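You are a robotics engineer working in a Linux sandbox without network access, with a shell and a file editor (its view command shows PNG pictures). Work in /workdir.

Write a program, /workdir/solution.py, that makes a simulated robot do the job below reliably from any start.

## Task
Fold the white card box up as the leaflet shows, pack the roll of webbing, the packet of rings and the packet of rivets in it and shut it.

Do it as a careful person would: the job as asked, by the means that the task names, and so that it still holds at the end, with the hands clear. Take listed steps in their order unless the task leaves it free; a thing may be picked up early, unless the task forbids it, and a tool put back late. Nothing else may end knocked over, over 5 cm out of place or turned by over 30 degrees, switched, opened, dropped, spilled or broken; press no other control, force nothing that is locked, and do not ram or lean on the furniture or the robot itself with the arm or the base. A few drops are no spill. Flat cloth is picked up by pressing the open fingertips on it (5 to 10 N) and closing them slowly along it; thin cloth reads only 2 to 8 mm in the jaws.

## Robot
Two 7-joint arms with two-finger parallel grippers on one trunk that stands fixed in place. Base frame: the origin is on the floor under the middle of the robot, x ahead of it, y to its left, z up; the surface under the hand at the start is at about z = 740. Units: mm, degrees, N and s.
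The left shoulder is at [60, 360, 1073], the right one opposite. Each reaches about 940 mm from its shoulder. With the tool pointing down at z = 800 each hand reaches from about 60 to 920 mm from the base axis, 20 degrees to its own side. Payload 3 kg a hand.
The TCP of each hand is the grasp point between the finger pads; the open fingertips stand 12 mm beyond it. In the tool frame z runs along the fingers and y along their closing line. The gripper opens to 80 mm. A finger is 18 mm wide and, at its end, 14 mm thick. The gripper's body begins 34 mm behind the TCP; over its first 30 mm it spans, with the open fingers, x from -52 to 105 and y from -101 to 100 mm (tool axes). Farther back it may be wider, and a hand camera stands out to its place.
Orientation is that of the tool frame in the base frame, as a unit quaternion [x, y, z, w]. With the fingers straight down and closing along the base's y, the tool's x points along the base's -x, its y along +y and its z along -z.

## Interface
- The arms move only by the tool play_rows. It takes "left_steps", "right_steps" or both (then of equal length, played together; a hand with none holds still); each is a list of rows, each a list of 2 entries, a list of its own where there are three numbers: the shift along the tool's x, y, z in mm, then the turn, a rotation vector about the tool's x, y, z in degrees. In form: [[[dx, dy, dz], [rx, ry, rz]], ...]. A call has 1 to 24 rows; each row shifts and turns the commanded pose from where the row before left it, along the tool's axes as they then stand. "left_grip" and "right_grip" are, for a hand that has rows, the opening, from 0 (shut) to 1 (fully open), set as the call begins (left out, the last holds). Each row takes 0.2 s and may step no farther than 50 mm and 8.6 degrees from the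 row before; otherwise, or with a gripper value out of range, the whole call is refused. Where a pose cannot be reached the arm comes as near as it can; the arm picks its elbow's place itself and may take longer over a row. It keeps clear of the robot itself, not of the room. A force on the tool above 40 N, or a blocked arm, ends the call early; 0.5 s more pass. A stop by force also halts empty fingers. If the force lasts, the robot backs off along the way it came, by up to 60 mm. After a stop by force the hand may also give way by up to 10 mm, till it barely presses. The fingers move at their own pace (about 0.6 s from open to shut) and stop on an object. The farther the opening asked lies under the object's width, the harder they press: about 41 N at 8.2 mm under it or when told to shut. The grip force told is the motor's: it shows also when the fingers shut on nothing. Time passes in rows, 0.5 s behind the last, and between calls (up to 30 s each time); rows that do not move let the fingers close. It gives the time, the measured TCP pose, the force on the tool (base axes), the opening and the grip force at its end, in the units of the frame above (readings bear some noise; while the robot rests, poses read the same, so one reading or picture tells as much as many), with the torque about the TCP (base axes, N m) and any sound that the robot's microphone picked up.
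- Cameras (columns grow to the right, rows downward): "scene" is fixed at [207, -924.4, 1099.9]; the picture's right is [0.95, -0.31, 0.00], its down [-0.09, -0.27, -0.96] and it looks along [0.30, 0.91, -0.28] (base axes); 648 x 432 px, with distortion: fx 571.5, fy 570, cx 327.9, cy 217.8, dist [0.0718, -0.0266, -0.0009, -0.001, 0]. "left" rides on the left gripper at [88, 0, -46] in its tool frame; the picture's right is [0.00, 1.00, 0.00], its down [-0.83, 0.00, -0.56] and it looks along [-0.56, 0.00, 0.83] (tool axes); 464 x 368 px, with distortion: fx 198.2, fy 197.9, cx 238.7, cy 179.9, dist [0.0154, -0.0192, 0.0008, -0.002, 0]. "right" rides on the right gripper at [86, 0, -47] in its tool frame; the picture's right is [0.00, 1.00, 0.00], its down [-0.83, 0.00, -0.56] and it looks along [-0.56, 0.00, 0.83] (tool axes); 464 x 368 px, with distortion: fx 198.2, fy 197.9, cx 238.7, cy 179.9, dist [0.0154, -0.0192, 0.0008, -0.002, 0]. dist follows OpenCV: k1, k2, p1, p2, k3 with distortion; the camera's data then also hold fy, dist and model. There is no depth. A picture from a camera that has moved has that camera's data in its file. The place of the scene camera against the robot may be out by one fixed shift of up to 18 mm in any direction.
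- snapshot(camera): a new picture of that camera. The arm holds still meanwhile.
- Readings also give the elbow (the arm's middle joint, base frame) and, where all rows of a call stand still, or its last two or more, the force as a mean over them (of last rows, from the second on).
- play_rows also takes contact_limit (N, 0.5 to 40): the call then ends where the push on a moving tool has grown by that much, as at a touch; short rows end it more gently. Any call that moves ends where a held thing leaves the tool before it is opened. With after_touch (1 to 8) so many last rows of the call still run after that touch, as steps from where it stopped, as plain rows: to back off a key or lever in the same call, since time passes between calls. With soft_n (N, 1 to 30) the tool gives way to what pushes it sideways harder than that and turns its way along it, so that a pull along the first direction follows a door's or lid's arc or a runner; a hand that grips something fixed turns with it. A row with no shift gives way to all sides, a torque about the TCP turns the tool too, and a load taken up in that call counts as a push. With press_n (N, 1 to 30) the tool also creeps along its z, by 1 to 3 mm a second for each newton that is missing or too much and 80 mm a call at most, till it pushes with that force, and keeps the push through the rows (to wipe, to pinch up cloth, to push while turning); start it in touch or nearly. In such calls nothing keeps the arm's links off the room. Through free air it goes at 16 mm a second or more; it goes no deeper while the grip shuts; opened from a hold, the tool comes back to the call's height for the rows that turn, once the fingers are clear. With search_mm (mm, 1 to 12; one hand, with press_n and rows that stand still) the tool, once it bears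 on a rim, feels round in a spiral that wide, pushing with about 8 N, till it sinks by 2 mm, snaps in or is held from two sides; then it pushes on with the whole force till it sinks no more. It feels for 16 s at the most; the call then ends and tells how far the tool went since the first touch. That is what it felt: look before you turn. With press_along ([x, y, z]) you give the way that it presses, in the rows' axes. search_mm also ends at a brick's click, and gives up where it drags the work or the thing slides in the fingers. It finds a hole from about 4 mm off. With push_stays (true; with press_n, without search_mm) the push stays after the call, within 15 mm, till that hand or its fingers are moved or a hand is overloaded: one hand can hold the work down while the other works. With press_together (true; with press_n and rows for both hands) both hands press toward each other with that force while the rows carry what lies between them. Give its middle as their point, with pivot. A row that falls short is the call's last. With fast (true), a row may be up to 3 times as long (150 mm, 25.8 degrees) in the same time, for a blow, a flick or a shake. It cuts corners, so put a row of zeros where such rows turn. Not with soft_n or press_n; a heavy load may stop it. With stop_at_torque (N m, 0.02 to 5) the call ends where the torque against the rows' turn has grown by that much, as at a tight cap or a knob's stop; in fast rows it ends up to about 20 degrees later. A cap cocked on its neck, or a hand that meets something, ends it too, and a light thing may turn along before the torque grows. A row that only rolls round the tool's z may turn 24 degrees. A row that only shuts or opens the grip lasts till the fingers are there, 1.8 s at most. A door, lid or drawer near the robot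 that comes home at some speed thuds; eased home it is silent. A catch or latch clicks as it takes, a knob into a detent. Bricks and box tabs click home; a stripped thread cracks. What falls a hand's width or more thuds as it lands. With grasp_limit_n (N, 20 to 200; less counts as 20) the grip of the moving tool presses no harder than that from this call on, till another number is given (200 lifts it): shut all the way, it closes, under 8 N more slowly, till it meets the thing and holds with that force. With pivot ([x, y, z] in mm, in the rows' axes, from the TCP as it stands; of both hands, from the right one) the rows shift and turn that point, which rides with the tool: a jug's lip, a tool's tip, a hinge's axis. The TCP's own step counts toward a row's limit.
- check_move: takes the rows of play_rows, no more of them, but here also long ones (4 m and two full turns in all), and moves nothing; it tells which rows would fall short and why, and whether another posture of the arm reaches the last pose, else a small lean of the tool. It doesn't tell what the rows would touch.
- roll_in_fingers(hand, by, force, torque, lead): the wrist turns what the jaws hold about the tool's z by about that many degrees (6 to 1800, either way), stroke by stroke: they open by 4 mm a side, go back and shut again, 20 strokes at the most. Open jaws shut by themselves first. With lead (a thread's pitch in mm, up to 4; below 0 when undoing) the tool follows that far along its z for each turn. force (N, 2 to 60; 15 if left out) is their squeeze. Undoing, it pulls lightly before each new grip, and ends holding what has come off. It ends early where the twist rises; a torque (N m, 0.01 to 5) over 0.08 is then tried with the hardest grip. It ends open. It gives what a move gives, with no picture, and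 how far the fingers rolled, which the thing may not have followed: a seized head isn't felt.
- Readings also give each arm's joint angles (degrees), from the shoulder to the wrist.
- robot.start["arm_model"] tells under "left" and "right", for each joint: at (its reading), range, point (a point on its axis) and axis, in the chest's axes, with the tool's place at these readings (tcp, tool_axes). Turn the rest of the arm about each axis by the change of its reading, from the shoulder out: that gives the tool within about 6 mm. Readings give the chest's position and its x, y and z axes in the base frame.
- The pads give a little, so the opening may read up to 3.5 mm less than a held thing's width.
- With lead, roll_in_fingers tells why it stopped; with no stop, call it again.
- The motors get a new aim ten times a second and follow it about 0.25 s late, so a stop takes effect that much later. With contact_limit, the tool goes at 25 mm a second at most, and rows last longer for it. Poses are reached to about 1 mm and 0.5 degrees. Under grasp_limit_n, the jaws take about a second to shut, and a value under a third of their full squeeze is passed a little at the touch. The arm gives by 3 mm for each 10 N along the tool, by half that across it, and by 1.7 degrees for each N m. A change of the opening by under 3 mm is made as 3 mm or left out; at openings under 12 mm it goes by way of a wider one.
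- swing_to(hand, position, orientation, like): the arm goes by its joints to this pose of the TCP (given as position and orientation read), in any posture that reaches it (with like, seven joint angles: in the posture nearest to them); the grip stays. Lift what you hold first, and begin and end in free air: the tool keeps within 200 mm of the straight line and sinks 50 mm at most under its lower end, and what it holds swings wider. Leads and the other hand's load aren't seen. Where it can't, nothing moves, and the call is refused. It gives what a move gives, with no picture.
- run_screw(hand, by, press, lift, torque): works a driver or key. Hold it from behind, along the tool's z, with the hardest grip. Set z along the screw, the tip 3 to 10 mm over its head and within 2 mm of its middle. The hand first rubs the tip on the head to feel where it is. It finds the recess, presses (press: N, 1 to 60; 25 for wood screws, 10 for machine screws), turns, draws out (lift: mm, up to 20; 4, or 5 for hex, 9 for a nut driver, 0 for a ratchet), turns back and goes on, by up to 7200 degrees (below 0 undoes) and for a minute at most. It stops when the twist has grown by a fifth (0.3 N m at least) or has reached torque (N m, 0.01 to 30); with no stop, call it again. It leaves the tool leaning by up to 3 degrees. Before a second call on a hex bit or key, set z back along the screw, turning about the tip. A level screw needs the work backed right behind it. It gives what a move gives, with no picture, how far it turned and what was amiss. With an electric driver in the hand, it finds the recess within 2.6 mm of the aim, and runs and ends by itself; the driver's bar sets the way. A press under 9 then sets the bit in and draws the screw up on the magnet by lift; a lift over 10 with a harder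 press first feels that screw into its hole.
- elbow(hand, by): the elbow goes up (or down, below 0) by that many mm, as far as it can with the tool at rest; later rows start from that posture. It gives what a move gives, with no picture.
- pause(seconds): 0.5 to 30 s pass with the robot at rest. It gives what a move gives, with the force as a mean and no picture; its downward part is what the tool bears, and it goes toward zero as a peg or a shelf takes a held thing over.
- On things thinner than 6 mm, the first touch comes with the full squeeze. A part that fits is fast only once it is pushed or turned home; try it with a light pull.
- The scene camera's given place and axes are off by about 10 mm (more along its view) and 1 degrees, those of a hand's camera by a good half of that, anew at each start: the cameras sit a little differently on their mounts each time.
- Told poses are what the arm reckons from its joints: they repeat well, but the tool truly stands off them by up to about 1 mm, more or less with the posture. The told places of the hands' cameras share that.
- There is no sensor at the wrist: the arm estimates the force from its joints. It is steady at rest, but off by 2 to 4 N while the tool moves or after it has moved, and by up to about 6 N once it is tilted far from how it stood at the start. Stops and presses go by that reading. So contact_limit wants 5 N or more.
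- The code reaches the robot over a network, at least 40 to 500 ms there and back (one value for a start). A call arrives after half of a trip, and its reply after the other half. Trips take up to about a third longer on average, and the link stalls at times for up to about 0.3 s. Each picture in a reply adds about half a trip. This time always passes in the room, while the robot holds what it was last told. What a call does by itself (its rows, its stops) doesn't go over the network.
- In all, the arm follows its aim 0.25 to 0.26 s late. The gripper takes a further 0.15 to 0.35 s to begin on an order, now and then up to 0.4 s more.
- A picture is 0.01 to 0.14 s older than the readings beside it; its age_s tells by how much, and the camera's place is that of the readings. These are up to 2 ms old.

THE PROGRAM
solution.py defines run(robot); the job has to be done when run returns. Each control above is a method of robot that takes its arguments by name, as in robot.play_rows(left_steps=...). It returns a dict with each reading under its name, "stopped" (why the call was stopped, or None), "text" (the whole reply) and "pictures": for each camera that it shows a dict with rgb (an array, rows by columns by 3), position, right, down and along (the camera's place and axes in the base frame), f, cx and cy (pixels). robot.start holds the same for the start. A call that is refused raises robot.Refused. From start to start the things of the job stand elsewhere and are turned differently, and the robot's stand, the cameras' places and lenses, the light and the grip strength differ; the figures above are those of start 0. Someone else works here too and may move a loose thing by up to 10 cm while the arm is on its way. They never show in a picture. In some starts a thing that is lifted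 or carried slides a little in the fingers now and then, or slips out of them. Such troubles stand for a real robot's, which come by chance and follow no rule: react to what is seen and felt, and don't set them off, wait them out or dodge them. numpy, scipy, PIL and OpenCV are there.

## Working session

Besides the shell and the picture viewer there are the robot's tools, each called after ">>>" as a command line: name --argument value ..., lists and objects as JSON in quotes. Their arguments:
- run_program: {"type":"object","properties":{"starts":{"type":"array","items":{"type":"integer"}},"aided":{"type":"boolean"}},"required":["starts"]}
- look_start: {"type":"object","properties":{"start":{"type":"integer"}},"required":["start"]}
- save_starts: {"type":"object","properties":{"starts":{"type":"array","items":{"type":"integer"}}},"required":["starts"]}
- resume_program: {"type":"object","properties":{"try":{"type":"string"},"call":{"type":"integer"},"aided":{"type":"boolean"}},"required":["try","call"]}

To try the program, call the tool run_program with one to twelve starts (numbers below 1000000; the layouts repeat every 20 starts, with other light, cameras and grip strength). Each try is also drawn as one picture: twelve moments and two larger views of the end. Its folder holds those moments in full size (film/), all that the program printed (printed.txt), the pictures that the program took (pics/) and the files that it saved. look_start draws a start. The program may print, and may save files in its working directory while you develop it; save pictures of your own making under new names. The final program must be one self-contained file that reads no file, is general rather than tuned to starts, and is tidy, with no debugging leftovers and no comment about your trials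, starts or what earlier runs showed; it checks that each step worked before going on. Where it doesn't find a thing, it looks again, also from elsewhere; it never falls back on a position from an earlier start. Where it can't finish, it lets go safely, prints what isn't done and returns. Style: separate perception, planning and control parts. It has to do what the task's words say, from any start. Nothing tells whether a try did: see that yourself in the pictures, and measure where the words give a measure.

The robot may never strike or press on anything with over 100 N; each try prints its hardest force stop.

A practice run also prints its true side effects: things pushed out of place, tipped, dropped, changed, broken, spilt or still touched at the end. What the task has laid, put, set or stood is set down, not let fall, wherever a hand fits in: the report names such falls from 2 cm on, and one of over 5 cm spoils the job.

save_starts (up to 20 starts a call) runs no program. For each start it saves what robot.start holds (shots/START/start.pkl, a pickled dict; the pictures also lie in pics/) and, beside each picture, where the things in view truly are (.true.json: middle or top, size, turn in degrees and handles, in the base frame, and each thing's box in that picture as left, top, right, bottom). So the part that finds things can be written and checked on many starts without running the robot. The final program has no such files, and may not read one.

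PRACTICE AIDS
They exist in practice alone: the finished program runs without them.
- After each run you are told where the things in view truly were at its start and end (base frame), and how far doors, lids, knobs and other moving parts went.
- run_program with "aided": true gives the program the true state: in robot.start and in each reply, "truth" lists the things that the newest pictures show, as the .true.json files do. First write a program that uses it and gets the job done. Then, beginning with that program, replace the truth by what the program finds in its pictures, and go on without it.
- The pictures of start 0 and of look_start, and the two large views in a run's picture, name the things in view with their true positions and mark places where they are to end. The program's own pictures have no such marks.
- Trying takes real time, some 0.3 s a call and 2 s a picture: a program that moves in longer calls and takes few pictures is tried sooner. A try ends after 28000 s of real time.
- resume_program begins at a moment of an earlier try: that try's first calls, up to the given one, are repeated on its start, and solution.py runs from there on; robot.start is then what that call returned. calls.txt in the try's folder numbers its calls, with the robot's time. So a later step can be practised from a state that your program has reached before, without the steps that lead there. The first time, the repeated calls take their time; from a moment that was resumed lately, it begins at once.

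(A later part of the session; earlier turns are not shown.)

```bash
cd /workdir; ls; ls src dev; wc -l src/*
```

```text
__pycache__
dev
pics
runs
shots
solution.py
src
start0
view
dev:
build.sh
cam.py
colstat.py
d1.py
e1.py
e10.py
e11.py
e12.py
e13.py
e2.py
e3.py
e4.py
e5.py
e6.py
e7.py
e8.py
e9.py
e9a.py
geo.py
harness.py
lib0.py
lib1.py
mk.sh
ops.py
pt.py
s1.py
t1.py
t2.py
t3.py
t4.py
t5.py
vw.py

src:
a_base.py
b_model.py
c_percept.py
d_plan.py
e_control.py
f_job.py
  118 src/a_base.py
  123 src/b_model.py
  330 src/c_percept.py
  182 src/d_plan.py
  184 src/e_control.py
  177 src/f_job.py
 1114 total
```

```bash
cd /workdir; cat src/a_base.py src/b_model.py
```

```text
"""Fold a card mailer box, pack three things in it and shut it.

Everything is reckoned in the work frame: the base frame with z counted from the table, mirrored
when needed so that the lid lies on the side of the hand called LEFT.  A hand's pose is the vector
[x, y, z, turn, lean_x, lean_y]: the TCP, the bearing of the tool's x (the camera's side) and the
lean of the hand's back.  Units are mm, degrees and N.
"""
import re
from dataclasses import dataclass, field, replace

import cv2
import numpy as np
from scipy import ndimage
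from scipy.optimize import least_squares
from scipy.spatial.transform import Rotation

# ======================================================================================
# Geometry
# ======================================================================================

LEFT, RIGHT = "left", "right"
HANDS = (LEFT, RIGHT)
TABLE_Z = 740.0
TIP = np.array([0.0, 0.0, 12.0])
FINGER_WIDTH, FINGER_THICKNESS, WIDE_OPEN = 18.0, 14.0, 80.0
SHOULDER = {LEFT: np.array([60.0, 360.0]), RIGHT: np.array([60.0, -360.0])}
LEAST_TURN = {LEFT: -80.0, RIGHT: 80.0}


def sin(degrees):
    return np.sin(np.radians(degrees))


def cos(degrees):
    return np.cos(np.radians(degrees))


def bearing(vector):
    return np.degrees(np.arctan2(vector[1], vector[0]))


def unit(vector):
    return np.asarray(vector, float) / np.linalg.norm(vector)


def wrap(degrees, period=360.0):
    return (degrees + period / 2) % period - period / 2


def rotation(vector):
    return Rotation.from_rotvec(np.radians(vector)).as_matrix()


def attitude(pose):
    """The tool's axes, as columns, at a pose."""
    turn, lean_x, lean_y = pose[3:]
    return rotation([-lean_y, lean_x, 0]) @ rotation([0, 0, turn - 180]) @ np.diag([-1.0, 1, -1])


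def tool_point(pose, point=TIP):
    return pose[:3] + attitude(pose) @ point


def shifted(pose, shift):
    return pose + np.r_[shift, 0, 0, 0]


def at_height(pose, z):
    return np.r_[pose[:2], z, pose[3:]]


def other(hand):
    return LEFT if hand == RIGHT else RIGHT


def turn_for(hand, direction):
    """The wrist turn that gives this bearing within the hand's range."""
    return LEAST_TURN[hand] + (direction - LEAST_TURN[hand]) % 360


@dataclass(frozen=True)
class Frame:
    """A place on the table and a turn about the vertical."""
    x: float = 0.0
    y: float = 0.0
    yaw: float = 0.0

    @property
    def origin(self):
        return np.array([self.x, self.y, 0.0])

    @property
    def axes(self):
        return rotation([0, 0, self.yaw])

    def to_work(self, points):
        points = np.asarray(points, float)
        n = points.shape[-1]
        return points @ self.axes[:n, :n].T + self.origin[:n]

    def to_local(self, points):
        points = np.asarray(points, float)
        n = points.shape[-1]
        return (points - self.origin[:n]) @ self.axes[:n, :n]

    def pose(self, place, turn, lean=(0, 0), point=TIP):
        """The hand's pose that puts a point of the tool at a place, all given in this frame."""
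        pose = np.r_[0, 0, 0, turn + self.yaw, self.axes[:2, :2] @ np.asarray(lean, float)]
        pose[:3] = self.to_work(place) - attitude(pose) @ np.asarray(point, float)
        return pose


class Trouble(Exception):
    """A step did not go as planned; it may be tried again after a new look."""


class GiveUp(Exception):
    """The job cannot be finished."""


# ======================================================================================
# The box and the things to pack
# ======================================================================================
# The box's own frame has its origin under the middle of the base and y toward the lid; +x is the
# side far from the robot.  A crease's angle is 0 while flat and 90 in the finished box.

CARD = 2.8
FAR, NEAR = 1, -1
WALL_DEPTH, RIM_DEPTH, INNER_DEPTH, LID_DEPTH, TUCK_DEPTH = 51.0, 7.0, 50.0, 163.0, 42.5
SIDE_HINGE, EAR_HINGE, WING_HINGE = 91.5, 83.2, 87.0
FRONT_HINGE, BACK_HINGE = -86.6, 86.6
RIM_HINGE = FRONT_HINGE - WALL_DEPTH
INNER_HINGE = RIM_HINGE - RIM_DEPTH
LID_HINGE = BACK_HINGE + WALL_DEPTH
FLAP_HINGE = LID_HINGE + LID_DEPTH
WALL_TOP = 54.0


def part(sign, name):
    return ("far " if sign == FAR else "near ") + name


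@dataclass(frozen=True)
class Panel:
    parent: str
    hinge: tuple
    axis: tuple
    outline: list


def cut_pattern():
    def whole(half):
        return half + [(-x, y) for x, y in reversed(half)]

    def strip(parent, hinge, end, root_width, end_width):
        return Panel(parent, (0, hinge), (np.sign(end - hinge), 0), whole([(root_width, hinge), (end_width, end)]))

    panels = {
        "base": strip("", FRONT_HINGE, BACK_HINGE, SIDE_HINGE, SIDE_HINGE),
        "front wall": strip("base", FRONT_HINGE, RIM_HINGE, 93, 93),
        "rim": strip("front wall", RIM_HINGE, INNER_HINGE, 90, 90),
        "inner wall": strip("rim", INNER_HINGE, INNER_HINGE - INNER_DEPTH, 88.3, 85.8),
        "back wall": strip("base", BACK_HINGE, LID_HINGE, 92, 92),
        "lid": strip("back wall", LID_HINGE, FLAP_HINGE, WING_HINGE, WING_HINGE),
        "flap": strip("lid", FLAP_HINGE, FLAP_HINGE + TUCK_DEPTH, 81.5, 70.2),
    }
    for sign in (FAR, NEAR):
        side = part(sign, "side")
        for name, parent, hinge, axis, outline in (
            ("side", "base", (sign * SIDE_HINGE, 0), (0, -sign),
             [(SIDE_HINGE, -83.2), (142.6, -83.2), (142.6, 83.2), (SIDE_HINGE, 83.2)]),
            ("front ear", side, (0, -EAR_HINGE), (-1, 0),
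             [(94, -144.3), (131, -144.3), (140.6, -124.6), (140.6, -83.2), (94, -83.2)]),
            ("back ear", side, (0, EAR_HINGE), (1, 0),
             [(94, 83.2), (140.6, 83.2), (140.6, 120.4), (131, 140.6), (94, 140.6)]),
            ("wing", "lid", (sign * WING_HINGE, 0), (0, -sign),
             [(87, 143.4), (104, 150), (118, 167.4), (129.6, 191.4), (129.6, 276.4), (87, 293.4)]),
            ("tab", "inner wall", (0, 0), (1, 0), [(33, -197.5), (67, -197.5), (67, -194.6), (33, -194.6)]),
        ):
            panels[part(sign, name)] = Panel(parent, hinge, axis, [(sign * x, y) for x, y in outline])
    return panels


PANELS = cut_pattern()


@dataclass(frozen=True)
class Box:
    """Where the box lies and how far each crease is folded."""
    frame: Frame
    angles: dict = field(default_factory=dict)

    def angle(self, name):
        return self.angles.get(name, 0.0)

    def bent(self, angles):
        return Box(self.frame, {**self.angles, **angles})

    def placements(self):
        """For each panel the turn and shift that take flat-card points into the work frame."""
        placed = {"": (self.frame.axes, self.frame.origin)}
        for name, panel in PANELS.items():
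            turn, shift = placed[panel.parent]
            if self.angle(name):
                fold = rotation(np.r_[panel.axis, 0] * self.angle(name))
                hinge = np.r_[panel.hinge, CARD / 2]
                turn, shift = turn @ fold, turn @ (hinge - fold @ hinge) + shift
            placed[name] = turn, shift
        return placed

    def slabs(self):
        """For each panel the corners of its two faces."""
        placed = self.placements()
        return {name: np.array([[(x, y, z) for x, y in panel.outline] for z in (0, CARD)]) @ placed[name][0].T
                + placed[name][1] for name, panel in PANELS.items()}


@dataclass(frozen=True)
class Goods:
    """A thing to pack: its size, its colour against the table's wood and its berth in the box."""
    name: str
    length: float
    width: float
    height: float
    round: bool
    hue: tuple
    berth: Frame

    def corners(self):
        if self.round:
            ring = [(self.length / 2 * cos(a), self.width / 2 * sin(a)) for a in range(0, 360, 15)]
        else:
            ring = [(a * self.length / 2, b * self.width / 2) for a, b in ((1, 1), (-1, 1), (-1, -1), (1, -1))]
        return np.array([(x, y, z) for z in (0, self.height) for x, y in ring])


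GOODS = (
    Goods("roll of webbing", 52, 52, 20, True, (0.65, 0.26), Frame(40, 34, 45)),
    Goods("packet of rings", 80, 46, 20, False, (-0.6, 0.0), Frame(-34, 16, 90)),
    Goods("packet of rivets", 62, 40, 20, False, (0.08, -0.83), Frame(36, -26, 0)),
)
```

```bash
cd /workdir; cat src/c_percept.py
```

```text
# ======================================================================================
# Perception
# ======================================================================================

USUAL_WOOD = np.array([0.23, -0.33, 4.7])
CARD_HUE = np.array([-0.2, 0.3])
FINE = 4


class View:
    """A hand camera's picture, freed of lens distortion, with the camera placed in the work frame.

    `mount` holds the camera's shift (mm) and turn (degrees) against its told place, in its own
    axes, and how far bright things bloom in its pictures (pixels).
    """

    def __init__(self, picture, hand_pose, gap, mirror, mount):
        flip = np.array([1.0, mirror, 1.0])
        self.told_place = (np.asarray(picture["position"]) - [0, 0, TABLE_Z]) * flip
        self.told_axes = np.array([picture[k] for k in ("right", "down", "along")]).T * flip[:, None]
        self.mount = mount
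        self.focus = np.array([picture["f"], picture.get("fy", picture["f"])])
        self.centre = np.array([picture["cx"], picture["cy"]])
        lens = np.array([[self.focus[0], 0, self.centre[0]], [0, self.focus[1], self.centre[1]], [0, 0, 1]])
        self.shape = picture["rgb"].shape[:2]
        maps = cv2.initUndistortRectifyMap(lens, np.asarray(picture.get("dist", np.zeros(5)), float), None, lens,
                                           self.shape[::-1], cv2.CV_32FC1)
        self.rgb = cv2.remap(picture["rgb"].astype(np.float32), *maps, cv2.INTER_CUBIC).clip(0, 255)
        inside = cv2.remap(np.ones(self.shape, np.uint8), *maps, cv2.INTER_NEAREST)
        inside = cv2.erode(inside, np.ones((7, 7), np.uint8), borderValue=0)
        self.usable = (inside > 0) & ~self._own_hand(hand_pose, gap)
        self._colours()

    def _own_hand(self, pose, gap):
        half = gap / 2
        pieces = [[(x, s * y, z) for x in (-10, 10) for y, z in ((half - 2, 13), (half + 15, 13), (half - 2, -34), (half + 29, -34))]
                  for s in (-1, 1)]
        pieces.append([(x, y, -34) for x in (-30, 33) for y in (-100, 100)])
        mask = np.zeros(self.shape, np.uint8)
        for piece in pieces:
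            pixels = self.project(pose[:3] + np.array(piece) @ attitude(pose).T)
            cv2.fillConvexPoly(mask, cv2.convexHull(pixels.round().astype(np.int32)), 1)
        return cv2.dilate(mask, np.ones((31, 31), np.uint8)) > 0

    def _colours(self):
        """Hue and brightness against the table's wood, which takes out the camera's colour cast."""
        red, green, blue = np.log(cv2.GaussianBlur(self.rgb, (0, 0), 0.7) + 4).transpose(2, 0, 1)
        colour = np.dstack([red - green, blue - green, green])
        woody = self.usable & (abs(colour[..., 0] - 0.25) < 0.15) & (abs(colour[..., 1] + 0.38) < 0.17) & (green > 3.8)
        colour -= np.median(colour[woody], axis=0) if woody.sum() > 1000 else USUAL_WOOD
        self.hue, self.light = colour[..., :2], colour[..., 2]
        toward_card = self.hue @ CARD_HUE / (CARD_HUE @ CARD_HUE)
        off_line = np.linalg.norm(self.hue - toward_card.clip(0, 1.3)[..., None] * CARD_HUE, axis=2)
        self.card = toward_card.clip(0, 1) * (off_line < 0.15) * (self.light > -0.45)
        self.wood = (np.linalg.norm(self.hue / [0.09, 0.14], axis=2) < 1) & (self.light > -0.9)

    def mirror(self):
        self.told_place = self.told_place * [1, -1, 1]
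        self.told_axes = self.told_axes * [[1], [-1], [1]]

    def camera(self, mount=None):
        mount = self.mount if mount is None else mount
        return self.told_place + self.told_axes @ mount[:3], self.told_axes @ rotation(mount[3:6])

    def project(self, points, mount=None):
        place, axes = self.camera(mount)
        local = (np.asarray(points, float) - place) @ axes
        return local[..., :2] / np.maximum(local[..., 2:], 5.0) * self.focus + self.centre

    def on_plane(self, pixels, z):
        place, axes = self.camera()
        rays = np.c_[(np.asarray(pixels, float) - self.centre) / self.focus, np.ones(len(pixels))] @ axes.T
        return place + rays * ((z - place[2]) / np.minimum(rays[:, 2], -0.05))[:, None]

    def cover(self, slabs, fine=1):
        """Which pixels the given convex slabs hide, at `fine` times the picture's resolution."""
        mask = np.zeros((self.shape[0] * fine, self.shape[1] * fine), np.uint8)
        for corners in slabs:
            pixels = ((self.project(corners.reshape(-1, 3)) + 0.5) * fine - 0.5).clip(-2e4, 2e4)
            cv2.fillConvexPoly(mask, cv2.convexHull((pixels * 16).round().astype(np.int32)), 1, shift=4)
        return mask


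def sample(image, pixels, order=1):
    return ndimage.map_coordinates(image, [pixels[..., 1], pixels[..., 0]], order=order,
                                   output=np.float32 if order else None)


def edge_points(outline, spacing=5.0):
    """Points along the edges of a panel's two faces, and the edges' directions there."""
    points, tangents = [], []
    corners = np.array(outline, float)
    for a, b in zip(corners, np.roll(corners, -1, axis=0)):
        length = np.linalg.norm(b - a)
        for along in np.arange(3.0, length - 2.0, spacing):
            for z in (0.0, CARD):
                points.append([*(a + (b - a) * along / length), z])
                tangents.append([*(b - a) / length, 0.0])
    return np.array(points), np.array(tangents)


EDGES = {name: edge_points(panel.outline) for name, panel in PANELS.items()}
EDGE_PANEL = np.concatenate([[name] * len(points) for name, (points, _) in EDGES.items()])


def placed_edges(box):
    placed = box.placements()
    points = np.vstack([EDGES[name][0] @ placed[name][0].T + placed[name][1] for name in PANELS])
    tangents = np.vstack([EDGES[name][1] @ placed[name][0].T for name in PANELS])
    return points, tangents


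@dataclass
class Matches:
    """Points of the box's outline in a view, and where the picture has that outline."""
    view: View
    index: np.ndarray
    normals: np.ndarray
    found: np.ndarray
    expected: int

    def errors(self, points, mount):
        return ((self.view.project(points[self.index], mount) - self.found) * self.normals).sum(axis=1) + mount[6]


def match_outline(view, box, reach, panels=None):
    points, tangents = placed_edges(box)
    pixels = view.project(points)
    along = view.project(points + tangents) - pixels
    size = np.linalg.norm(along, axis=1)
    normals = along[:, ::-1] * [1, -1] / np.maximum(size, 1e-6)[:, None]
    cover = view.cover(box.slabs().values(), FINE)

    def covered(distance):
        return sample(cover, (pixels + distance * normals + 0.5) * FINE - 0.5, 0) > 0

    normals[covered(0.55)] *= -1
    keep = covered(-0.55) & covered(-2.5) & ~covered(0.55) & ~covered(2) & ~covered(4) & (size > 0.15)
    for distance in (-reach, reach):
        keep &= sample(view.usable, pixels + distance * normals, 0)
    if panels is not None:
        keep &= np.isin(EDGE_PANEL, panels)
    index = np.flatnonzero(keep)
    pixels, normals = pixels[index], normals[index]

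    steps = np.arange(-reach - 1.0, reach + 1.01, 0.5)
    profile = sample(view.rgb[..., 2], pixels[:, None] + steps[:, None] * normals[:, None])
    drop = profile[:, :-3] - profile[:, 3:]
    best = drop[:, 1:-1].argmax(axis=1) + 1
    rows = np.arange(len(index))
    before, peak, after = (drop[rows, best + k] for k in (-1, 0, 1))
    offset = steps[best] + 0.75 + 0.25 * (after - before) / np.maximum(2 * peak - before - after, 1e-3)
    good = (peak > 0.14 * profile[rows, best]) & (peak >= before) & (peak >= after)
    good &= sample(view.card, pixels + (offset - 2.5)[:, None] * normals) > 0.4
    found = pixels + offset[:, None] * normals
    return Matches(view, index[good], normals[good], found[good], len(index))


def fit_box(views, box, creases=(), panels=None, mounts=(), reaches=(6, 3, 2)):
    """Fit the box's place, the named creases and the given camera mounts to its outline.

    The mounts are changed in place.  Gives the box and the share of its outline that agrees.
    """
    def unpack(values):
        fitted = Box(Frame(*values[:3]), {**box.angles, **dict(zip(creases, values[3:]))})
        return fitted, {id(m): v for m, v in zip(mounts, values[3 + len(creases):].reshape(-1, 7))}

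    def errors(values):
        fitted, trial = unpack(values)
        points = placed_edges(fitted)[0]
        return np.concatenate([m.errors(points, trial.get(id(m.view.mount), m.view.mount)) for m in matches])

    values = np.r_[box.frame.x, box.frame.y, box.frame.yaw, [box.angle(c) for c in creases], np.ravel(mounts)]
    prior = np.r_[values[:3 + len(creases)], np.zeros(7 * len(mounts))]
    spread = np.r_[20, 20, 10, [10] * len(creases), [6, 6, 6, 0.6, 0.6, 0.6, 0.3] * len(mounts)]
    for reach in reaches:
        matches = [match_outline(view, unpack(values)[0], reach, panels) for view in views]
        if sum(len(m.index) for m in matches) < 20:
            return box, 0.0

        def cost(trial, scale=reach / 4):
            error = errors(trial)
            return np.r_[np.sign(error) * scale * np.sqrt(np.log1p((error / scale) ** 2)), (trial - prior) / spread]

        values = least_squares(cost, values, x_scale=spread, max_nfev=12).x
        for mount in mounts:
            mount[:] = unpack(values)[1][id(mount)]
    return unpack(values)[0], float((abs(errors(values)) < 1.0).sum() / sum(m.expected for m in matches))


class TableMap:
    """The table from above in square cells: where card, bare wood and other things were seen."""
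    CELL = 4.0
    LOW, HIGH = np.array([60.0, -800.0]), np.array([1160.0, 800.0])

    def __init__(self, views):
        xs, ys = (np.arange(a, b, self.CELL) for a, b in zip(self.LOW, self.HIGH))
        self.points = np.stack(np.meshgrid(xs, ys, [0.0], indexing="ij"), axis=-1)[:, :, 0]
        seen, card = np.zeros((2, len(xs), len(ys)), np.float32)
        self.wood = np.zeros(seen.shape, bool)
        for view in views:
            pixels = view.project(self.points)
            usable = sample(view.usable, pixels, 0)
            seen += usable
            card += usable * sample(view.card, pixels)
            self.wood |= usable & sample(view.wood, pixels, 0)
        self.seen = seen > 0
        self.card = card / np.maximum(seen, 1)

    def cells(self, points):
        """Columns and rows, as OpenCV counts them, of points on the table."""
        return ((np.asarray(points)[..., :2] - self.LOW) / self.CELL)[..., ::-1]

    def footprint(self, bodies):
        mask = np.zeros(self.wood.shape, np.uint8)
        for corners in bodies:
            cells = self.cells(np.reshape(corners, (-1, np.shape(corners)[-1])))
            cv2.fillConvexPoly(mask, cv2.convexHull((cells * 16).round().astype(np.int32)), 1, shift=4)
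        return mask > 0


def find_box(views, angles=None, yaws=range(0, 360, 4)):
    """Search the whole table for the box; its place is then good to about a centimetre."""
    table = TableMap(views)
    half = 90
    evidence = np.pad((table.card - 0.5) * table.seen, half).astype(np.float32)
    best = (-np.inf, None)
    for yaw in yaws:
        shape = np.zeros((2 * half + 1, 2 * half + 1), np.uint8)
        for corners in Box(Frame(0, 0, yaw), angles or {}).slabs().values():
            cells = corners.reshape(-1, 3)[:, 1::-1] / table.CELL + half
            cv2.fillConvexPoly(shape, cv2.convexHull(cells.round().astype(np.int32)), 1)
        rim = cv2.dilate(shape, np.ones((9, 9), np.uint8)) - shape
        score = cv2.matchTemplate(evidence, (shape / shape.sum() - rim / rim.sum()).astype(np.float32), cv2.TM_CCORR)
        cell = np.unravel_index(score.argmax(), score.shape)
        best = max(best, (score[cell], Frame(*table.points[cell][:2], wrap(yaw))), key=lambda pair: pair[0])
    return Box(best[1], angles or {}) if best[0] > 0.5 else None


def family(names):
    """The named panels and all that hang on them."""
    found = list(names)
    for name, panel in PANELS.items():
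        if panel.parent in found and name not in found:
            found.append(name)
    return found


def scan_crease(view, box, name, angles):
    """The crease's angle at which the box covers just the card that is seen."""
    evidence = (view.card - 0.5) * view.usable
    return float(max(angles, key=lambda a: (evidence * view.cover(box.bent({name: a}).slabs().values())).sum()))


def track_box(view, box, changed):
    """Follow the box from where it was last known, with the `changed` creases unknown."""
    steady = [name for name in PANELS if name not in family(changed)]
    fitted, agreed = fit_box([view], box, panels=steady, reaches=(10, 5, 3))
    if agreed < 0.5:
        found = find_box([view], box.angles, box.frame.yaw + np.arange(-48, 49, 4))
        if found:
            fitted, agreed = fit_box([view], found, panels=steady, reaches=(14, 8, 5, 3))
    if agreed < 0.5:
        raise Trouble("the box is not to be seen")
    for name in changed:
        fitted = fitted.bent({name: scan_crease(view, fitted, name, range(0, 110, 3))})
    return fit_box([view], fitted, creases=changed, reaches=(4, 2))[0]


@dataclass(frozen=True)
class Sighting:
    """One of the goods as it lies: `goods` has the size it shows that way up."""
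    goods: Goods
    frame: Frame
    misfit: float

    def corners(self):
        return self.frame.to_work(self.goods.corners())


def ways_up(goods):
    on_edge = replace(goods, width=goods.height, height=goods.width, round=False)
    return (goods, on_edge) if goods.round else (goods, on_edge, replace(on_edge, length=goods.width, height=goods.length))


def coloured_patches(view, goods):
    """Whole patches of the thing's colour, each together with the white label on it."""
    hue = np.array(goods.hue)
    strength = view.hue @ hue / (hue @ hue)
    off_hue = np.linalg.norm(view.hue - strength[..., None] * hue, axis=2)
    greenish = hue[0] < 0
    colour = (strength > (0.55 if greenish else 0.3)) & (off_hue < 0.3) & (view.light > (-1.0 if greenish else -1.8))
    mask = colour.copy()
    if not goods.round:
        _, labels, stats, _ = cv2.connectedComponentsWithStats((view.card > 0.45).astype(np.uint8), connectivity=4)
        label_size = 1.4 * goods.length * view.focus[0] / (view.camera()[0][2] - goods.height)
        mask |= (stats[:, 2:4].max(axis=1) < label_size)[labels]
    mask = cv2.morphologyEx((mask & view.usable).astype(np.uint8), cv2.MORPH_CLOSE, np.ones((5, 5), np.uint8))
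    border = cv2.dilate((~view.usable).astype(np.uint8), np.ones((3, 3), np.uint8)) > 0
    count, labels, stats, _ = cv2.connectedComponentsWithStats(mask)
    for label in np.flatnonzero((stats[:, 4] > 60) & (stats[:, 4] < 25000)):
        patch = labels == label
        if (patch & border).sum() <= 3 and colour[patch].mean() > 0.06:
            yield patch


def find_goods(view, goods, floor=0.0):
    """The patch of the thing's colour that has its shape, or None."""
    directions = np.array([(cos(a), sin(a)) for a in range(0, 360, 10)])
    best = None
    for patch in coloured_patches(view, goods):
        hull = cv2.convexHull(np.argwhere(patch)[:, ::-1].astype(np.float32))[:, 0]
        outline = view.on_plane(hull, floor + goods.height)[:, :2]
        if not 0.6 * goods.length < np.linalg.norm(np.ptp(outline, axis=0)) < 3 * goods.length:
            continue
        reach = (hull @ directions.T).max(axis=0)
        scale = np.linalg.norm(view.camera()[0] - np.r_[outline.mean(axis=0), floor]) / view.focus[0]
        for rank, shape in enumerate(ways_up(goods)):
            def errors(values):
                corners = Frame(*values[:3]).to_work(shape.corners()) + [0, 0, floor]
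                return np.r_[(view.project(corners) @ directions.T).max(axis=0) + values[3] - reach, values[3]]

            for yaw in (0,) if shape.round else (0, 60, 120):
                fit = least_squares(errors, [*outline.mean(axis=0), yaw, 0], loss="soft_l1", max_nfev=20)
                misfit = np.sqrt(np.mean(fit.fun ** 2)) * scale + (0.8 if rank else 0.0)
                if misfit < 1.5 + scale and (best is None or misfit < best.misfit):
                    best = Sighting(shape, Frame(*fit.x[:3]), misfit)
    return best
```

```bash
cd /workdir; cat src/d_plan.py src/e_control.py
```

```text
# ======================================================================================
# Planning: where to work
# ======================================================================================

TRAVEL_HEIGHT = 110.0
WORK_Y, WORK_YAW = -105.0, -10.0


def rectangle(x, y):
    return np.array([(x[0], y[0]), (x[1], y[0]), (x[1], y[1]), (x[0], y[1])], float)


# In the box's frame: where card or fingers come down to the table, and where the hands' bodies pass.
FINGER_ZONE = (rectangle((-180, 180), (-170, 300)), rectangle((-95, 95), (-205, 350)), rectangle((-22, 22), (-300, 385)))
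HAND_ZONE = (rectangle((-250, 252), (-70, 25)), rectangle((-240, 240), (170, 250)), rectangle((-205, 205), (-200, 330)),
             rectangle((-110, 110), (-350, 450)))
BLANK_OUTLINE = np.vstack([panel.outline for panel in PANELS.values()])


def rim_points(polygon, spacing=12.0):
    return np.vstack([np.linspace(a, b, int(np.linalg.norm(b - a) / spacing) + 2)
                      for a, b in zip(polygon, np.roll(polygon, -1, axis=0))])


class Site:
    """The free room on the table, from the first pictures: whatever is not wood, blank or goods is in the way."""

    def __init__(self, views, box, sightings):
        self.map = TableMap(views)
        wood = ndimage.binary_opening(self.map.wood, np.ones((3, 3)))
        labels, _ = ndimage.label(ndimage.binary_dilation(wood, iterations=3))
        wood &= labels == np.bincount(labels[wood]).argmax()
        seen = self.map.points[wood][:, :2]
        table = self.map.footprint([np.vstack([seen, seen + [600, 0]])])
        movable = self.grown([c for c in box.slabs().values()], 12) | self.grown([s.corners() for s in sightings], 28)
        clutter = ndimage.binary_erosion(table, iterations=3, border_value=1) & ~self.map.wood & ~movable
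        clutter = ndimage.binary_opening(clutter, np.ones((3, 3)))
        self._room = self.signed_distance(clutter)
        self._support = -self.signed_distance(table)

    def signed_distance(self, mask):
        if not mask.any():
            return np.full(mask.shape, 1e3)
        return self.map.CELL * (ndimage.distance_transform_edt(~mask) - ndimage.distance_transform_edt(mask))

    def grown(self, bodies, margin):
        return self.signed_distance(self.map.footprint(bodies)) < margin

    def _at(self, image, points):
        cells = self.map.cells(points)
        return ndimage.map_coordinates(image, [cells[..., 1], cells[..., 0]], order=1, mode="nearest")

    def room(self, points):
        """Distance to the nearest thing that must stay where it is."""
        return self._at(self._room, points)

    def support(self, points):
        """Distance in from the table's edge."""
        return self._at(self._support, points)

    def distance_to(self, bodies, points):
        return self._at(self.signed_distance(self.map.footprint(bodies)), points)


def choose_workplace(site):
    """Where both arms reach the whole blank, its base lies on the table and the hands have room."""
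    hands = np.vstack([rim_points(zone) for zone in HAND_ZONE])
    body = rectangle((-SIDE_HINGE, SIDE_HINGE), (FRONT_HINGE, FLAP_HINGE))

    def cost(frame):
        room = site.room(frame.to_work(hands)).min()
        support = site.support(frame.to_work(body)).min()
        return (max(0, 25 - room) ** 2 + 0.5 * max(0, 30 - support) ** 2 + 0.3 * max(0, 70 - support)
                + 0.1 * abs(frame.x - 480) + 0.5 * abs(frame.y - WORK_Y) + 3 * abs(frame.yaw - WORK_YAW))

    return min((Frame(x, WORK_Y + dy, WORK_YAW + turn) for x in range(340, 720, 5) for dy in (-15, 0, 15)
                for turn in (-5, 0, 5)), key=cost)


def plan_drag(site, start, goal):
    """The blank's places on the way to the goal, bowed toward the robot where it would brush something."""
    def way(bow):
        return [Frame(start.x + t * (goal.x - start.x) - bow * sin(180 * t), start.y + t * (goal.y - start.y),
                      start.yaw + t * (goal.yaw - start.yaw)) for t in np.linspace(0, 1, 9)]

    def room(frames):
        return min(site.room(frame.to_work(BLANK_OUTLINE)).min() for frame in frames[1:])

    return max((way(bow) for bow in (0, 15, 30, 45)), key=lambda frames: min(room(frames), 15))


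def needed_ground(frames):
    """What must be free of loose things for dragging the blank along these places and folding it at the last."""
    return [frame.to_work(BLANK_OUTLINE) for frame in frames] + [frames[-1].to_work(zone) for zone in FINGER_ZONE]


def in_the_way(site, sighting, ground):
    return site.distance_to(ground, rim_points(sighting.corners()[:, :2])).min() < 8


def hand_for(place):
    return LEFT if place.y > 0 else RIGHT


def choose_parking(site, sighting, ground, others):
    """The nearest free spot, with a way to it that passes over nothing."""
    here = sighting.frame.origin
    spots = site.map.points[::2, ::2].reshape(-1, 3)
    radius = np.hypot(sighting.goods.length, sighting.goods.width) / 2
    neighbours = [o.corners() for o in others]
    shortfall = (np.maximum(0, radius + 25 - site.distance_to(ground, spots))
                 + np.maximum(0, radius + 45 - site.distance_to(neighbours, spots))
                 + np.maximum(0, 125 - site.room(spots)) * 0.5 + np.maximum(0, radius + 25 - site.room(spots))
                 + np.maximum(0, radius + 15 - site.support(spots))
                 + np.maximum(0, np.linalg.norm(spots[:, :2] - SHOULDER[hand_for(sighting.frame)], axis=1) - 680)
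                 + np.maximum(0, 290 - spots[:, 0]))
    spot = spots[np.argmin(20 * shortfall + np.linalg.norm(spots - here, axis=1))]
    way = np.linspace(here, spot, 30)
    free = min(site.distance_to(neighbours, way).min(), site.room(way).min()) > radius + 15
    return Frame(spot[0], spot[1], sighting.frame.yaw), free


# ======================================================================================
# Planning: poses and paths of the hands
# ======================================================================================

def outward(hand):
    return 1 if hand == LEFT else -1


def view_pose(place, turn, height, lean=18.0):
    """The pose whose camera stands over a place and looks nearly straight down."""
    direction = np.array([cos(turn), sin(turn)])
    return Frame().pose(np.r_[np.asarray(place)[:2] - 72 * direction, height], turn, -lean * direction)


def rest_pose(hand, frame):
    return Frame().pose([np.clip(frame.x - 30, 380, 520), frame.y + 70 + 340 * outward(hand), 200], 180)


@dataclass(frozen=True)
class Hold:
    above: np.ndarray
    touching: np.ndarray
    pressing: np.ndarray
    gap: float


def plan_hold(hand, frame, place, turn, lean=(0, 0), gap=70.0, depth=7.5, brace=(0, 0), point=TIP, level=CARD):
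    """Fingertips on the card.  Aiming `depth` below it presses with some 2.3 N a millimetre."""
    def pose(z, shift=(0, 0)):
        return frame.pose([place[0] + shift[0], place[1] + shift[1], level + z], turn, lean, point)

    # The arm gives aslant, along the line to its shoulder; aiming the same way keeps the tips from skidding.
    give = 0.28 * depth * unit(SHOULDER[hand] - pose(0)[:2])
    return Hold(pose(6.2), pose(0.5), shifted(pose(0.2 - depth, brace), np.r_[give, 0]), gap)


GRASP_TIP_HEIGHT = 9.0


def finger_spots(frame, goods, opening):
    """Outlines of the two fingers beside a thing that is held across its width."""
    return [frame.to_work(rectangle((-10, 10), (s * opening / 2, s * (opening / 2 + 20)))) for s in (-1, 1)]


def plan_grasp(site, hand, sighting, obstacles):
    """The wrist's turn for taking a thing across its width with the fingers clear of its neighbours."""
    opening = min(WIDE_OPEN, sighting.goods.width + 24)
    yaws = range(0, 360, 15) if sighting.goods.round else (sighting.frame.yaw, sighting.frame.yaw + 180)
    near = site.signed_distance(site.map.footprint(obstacles))

    def cost(turn):
        frame = replace(sighting.frame, yaw=turn)
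        fingers = np.vstack(finger_spots(frame, sighting.goods, opening))
        body = frame.to_work([(0, -101), (0, 101), (105, 0)])
        return (10 * max(0, 8 - min(site._at(near, fingers).min(), site.room(fingers).min()))
                + max(0, 10 - site.room(body).min()) + 0.1 * abs(turn - 180 + 30 * outward(hand)))

    return min((turn_for(hand, yaw) for yaw in yaws), key=cost), opening


# ======================================================================================
# Control
# ======================================================================================

class Stopped(Trouble):
    """A move ended early; `rest` holds, for each hand, the poses that it did not reach."""

    def __init__(self, reason, rest):
        super().__init__(reason)
        self.rest = rest


def densify(start, way, mm, degrees):
    poses = []
    for pose in way:
        step = pose - start
        count = max(1, int(np.ceil(max(np.linalg.norm(step[:3]) / mm, 1.05 * np.linalg.norm(step[3:]) / degrees) - 1e-6)))
        poses += [start + step * k / count for k in range(1, count + 1)]
        start = pose
    return poses


class Rig:
    """The two arms and their cameras, in the work frame."""

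    def __init__(self, robot):
        self.robot = robot
        self.reply = robot.start
        self.mirror = 1
        self.mounts = {hand: np.zeros(7) for hand in HANDS}
        self.aim = {hand: np.r_[0, 0, 0, 180.0, 0, 0] for hand in HANDS}
        self.bearing_down = {}
        self.inexact = set()
        self.clicks = 0
        if "left_position" in self.reply:
            self._lose_aim(HANDS)

    # ---- readings

    def arm(self, hand):
        return hand if self.mirror > 0 else other(hand)

    @property
    def flip(self):
        return np.diag([1.0, self.mirror, 1.0])

    def reading(self, hand, name):
        return self.reply[f"{self.arm(hand)}_{name}"]

    def measured(self, hand):
        place = self.flip @ self.reading(hand, "position") - [0, 0, TABLE_Z]
        axes = self.flip @ Rotation.from_quat(self.reading(hand, "orientation")).as_matrix() @ self.flip
        back = -axes[:, 2]
        slant = np.hypot(*back[:2])
        lean = back[:2] / max(slant, 1e-9) * np.degrees(np.arctan2(slant, back[2]))
        turn = bearing(rotation([-lean[1], lean[0], 0]).T @ axes[:, 0])
        return np.r_[place, self.aim[hand][3] + wrap(turn - self.aim[hand][3]), lean]

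    def lag(self, hand):
        """How far the hand stands off its aim: the arm is a spring, so this tells what it meets."""
        return (self.measured(hand) - self.aim[hand])[:3]

    def gap(self, hand):
        return self.reading(hand, "finger_gap")

    def lowest_tip(self, hand):
        pose = self.measured(hand)
        return min(tool_point(pose, np.array([x, y, 12.0]))[2] for x in (-9, 9) for y in (-14, 14))

    def look(self, hand):
        arm = self.arm(hand)
        picture = self.robot.snapshot(camera=arm)["pictures"][arm]
        return View(picture, self.measured(hand), self.gap(hand), self.mirror, self.mounts[arm])

    def mirror_frame(self):
        self.mirror = -self.mirror
        self.aim = {hand: self.aim[other(hand)] * [1, -1, 1, -1, 1, -1] + [0, 0, 0, 360, 0, 0] for hand in HANDS}
        self.inexact = {other(hand) for hand in self.inexact}

    # ---- moving

    def _lose_aim(self, hands):
        self.inexact |= set(hands)
        for hand in hands:
            self.aim[hand] = self.measured(hand)

    def _call(self, method, **arguments):
        try:
            self.reply = method(**arguments)
        except self.robot.Refused as refusal:
            raise Trouble(f"refused: {refusal}") from refusal
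        self.clicks += sum(line.count("click") for line in self.reply["text"].splitlines() if "heard" in line)

    def fix_aim(self, hand):
        """Rows are relative; after a stop, tell the arm its pose outright so that both agree on it."""
        if hand in self.inexact:
            pose = self.aim[hand]
            self._call(self.robot.swing_to, hand=self.arm(hand), like=list(self.reading(hand, "joint angles")),
                       position=(self.flip @ pose[:3] + [0, 0, TABLE_Z]).tolist(),
                       orientation=Rotation.from_matrix(self.flip @ attitude(pose) @ self.flip).as_quat().tolist())
            self.inexact.discard(hand)

    def _rows(self, start, poses):
        rows = []
        for pose in poses:
            axes = attitude(start)
            turn = Rotation.from_matrix(self.flip @ axes.T @ attitude(pose) @ self.flip).as_rotvec(degrees=True)
            rows.append([(self.flip @ axes.T @ (pose - start)[:3]).tolist(), turn.tolist()])
            start = pose
        return rows

    def play(self, ways, gaps=None, mm=40.0, degrees=8.3, **options):
        """Take the hands through their poses together; raises Stopped where that ends early."""
        ways = {hand: densify(self.aim[hand], way, mm, degrees) for hand, way in ways.items()}
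        count = max(map(len, ways.values()))
        ways = {hand: way + way[-1:] * (count - len(way)) for hand, way in ways.items()}
        for first in range(0, count, 24):
            arguments = dict(options)
            for hand, way in ways.items():
                arguments[self.arm(hand) + "_steps"] = self._rows(self.aim[hand], way[first:first + 24])
                if (gaps or {}).get(hand) is not None:
                    arguments[self.arm(hand) + "_grip"] = float(np.clip(gaps[hand] / WIDE_OPEN, 0, 1))
            self._call(self.robot.play_rows, **arguments)
            for hand, way in ways.items():
                self.aim[hand] = way[first:first + 24][-1]
            short = re.search(r".*short by.*", self.reply["text"])
            if self.reply["stopped"] or short:
                reason = str(self.reply["stopped"] or short.group())
                self._lose_aim(HANDS if self.reply["stopped"] else ways)
                row = re.search(r"row (\d+)", reason)
                done = first + (int(row.group(1)) - 1 if row else 0)
                raise Stopped(reason, {hand: way[done:] for hand, way in ways.items()})

    def move(self, hand, way, gap=None, **options):
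        self.play({hand: way}, {hand: gap}, **options)

    def grip(self, hand, gap, rows=5, **options):
        self.move(hand, [self.aim[hand]] * rows, gap, **options)

    def work(self, hand, way, gap=None, **options):
        """A move in touch with the card.  A jolt stops and slackens both arms: press anew and go on."""
        for _ in range(2):
            try:
                return self.move(hand, way, gap, **options)
            except Stopped as stop:
                way = stop.rest[hand]
                holder = other(hand)
                if holder in self.bearing_down:
                    self.move(holder, [self.bearing_down[holder]], mm=2)
        return self.move(hand, way, gap, **options)

    def touch(self, hand, way, force, gap=None):
        """Move gently till something is met; tells whether it was."""
        try:
            self.move(hand, way, gap, mm=3, contact_limit=force)
        except Stopped:
            return True
        return False

    def travel(self, hand, goal, gap=None, height=TRAVEL_HEIGHT):
        """Up, across and down to a pose."""
        if hand in self.inexact:
            self.move(hand, [at_height(self.aim[hand], max(height, self.aim[hand][2]))])
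            self.fix_aim(hand)
        start = self.aim[hand]
        self.move(hand, [at_height(start, max(height, start[2])), at_height(goal, max(height, goal[2])), goal], gap)

    def bear_down(self, hand, hold):
        """Press the fingertips on the card and leave them there."""
        self.travel(hand, hold.above, hold.gap)
        self.work(hand, [hold.touching, hold.pressing], mm=2)
        self.bearing_down[hand] = hold.pressing
        if self.lag(hand)[2] < 0.25 * (hold.touching - hold.pressing)[2]:
            raise Trouble("the hand found nothing to press on")

    def lift_off(self, hand, height=TRAVEL_HEIGHT, gap=None):
        """Back out along the fingers, then up."""
        self.bearing_down.pop(hand, None)
        start = self.aim[hand]
        if start[2] < height - 1:
            clear = shifted(start, -14 * attitude(start)[:, 2])
            self.work(hand, [clear, at_height(clear, max(height, clear[2]))], gap)
```

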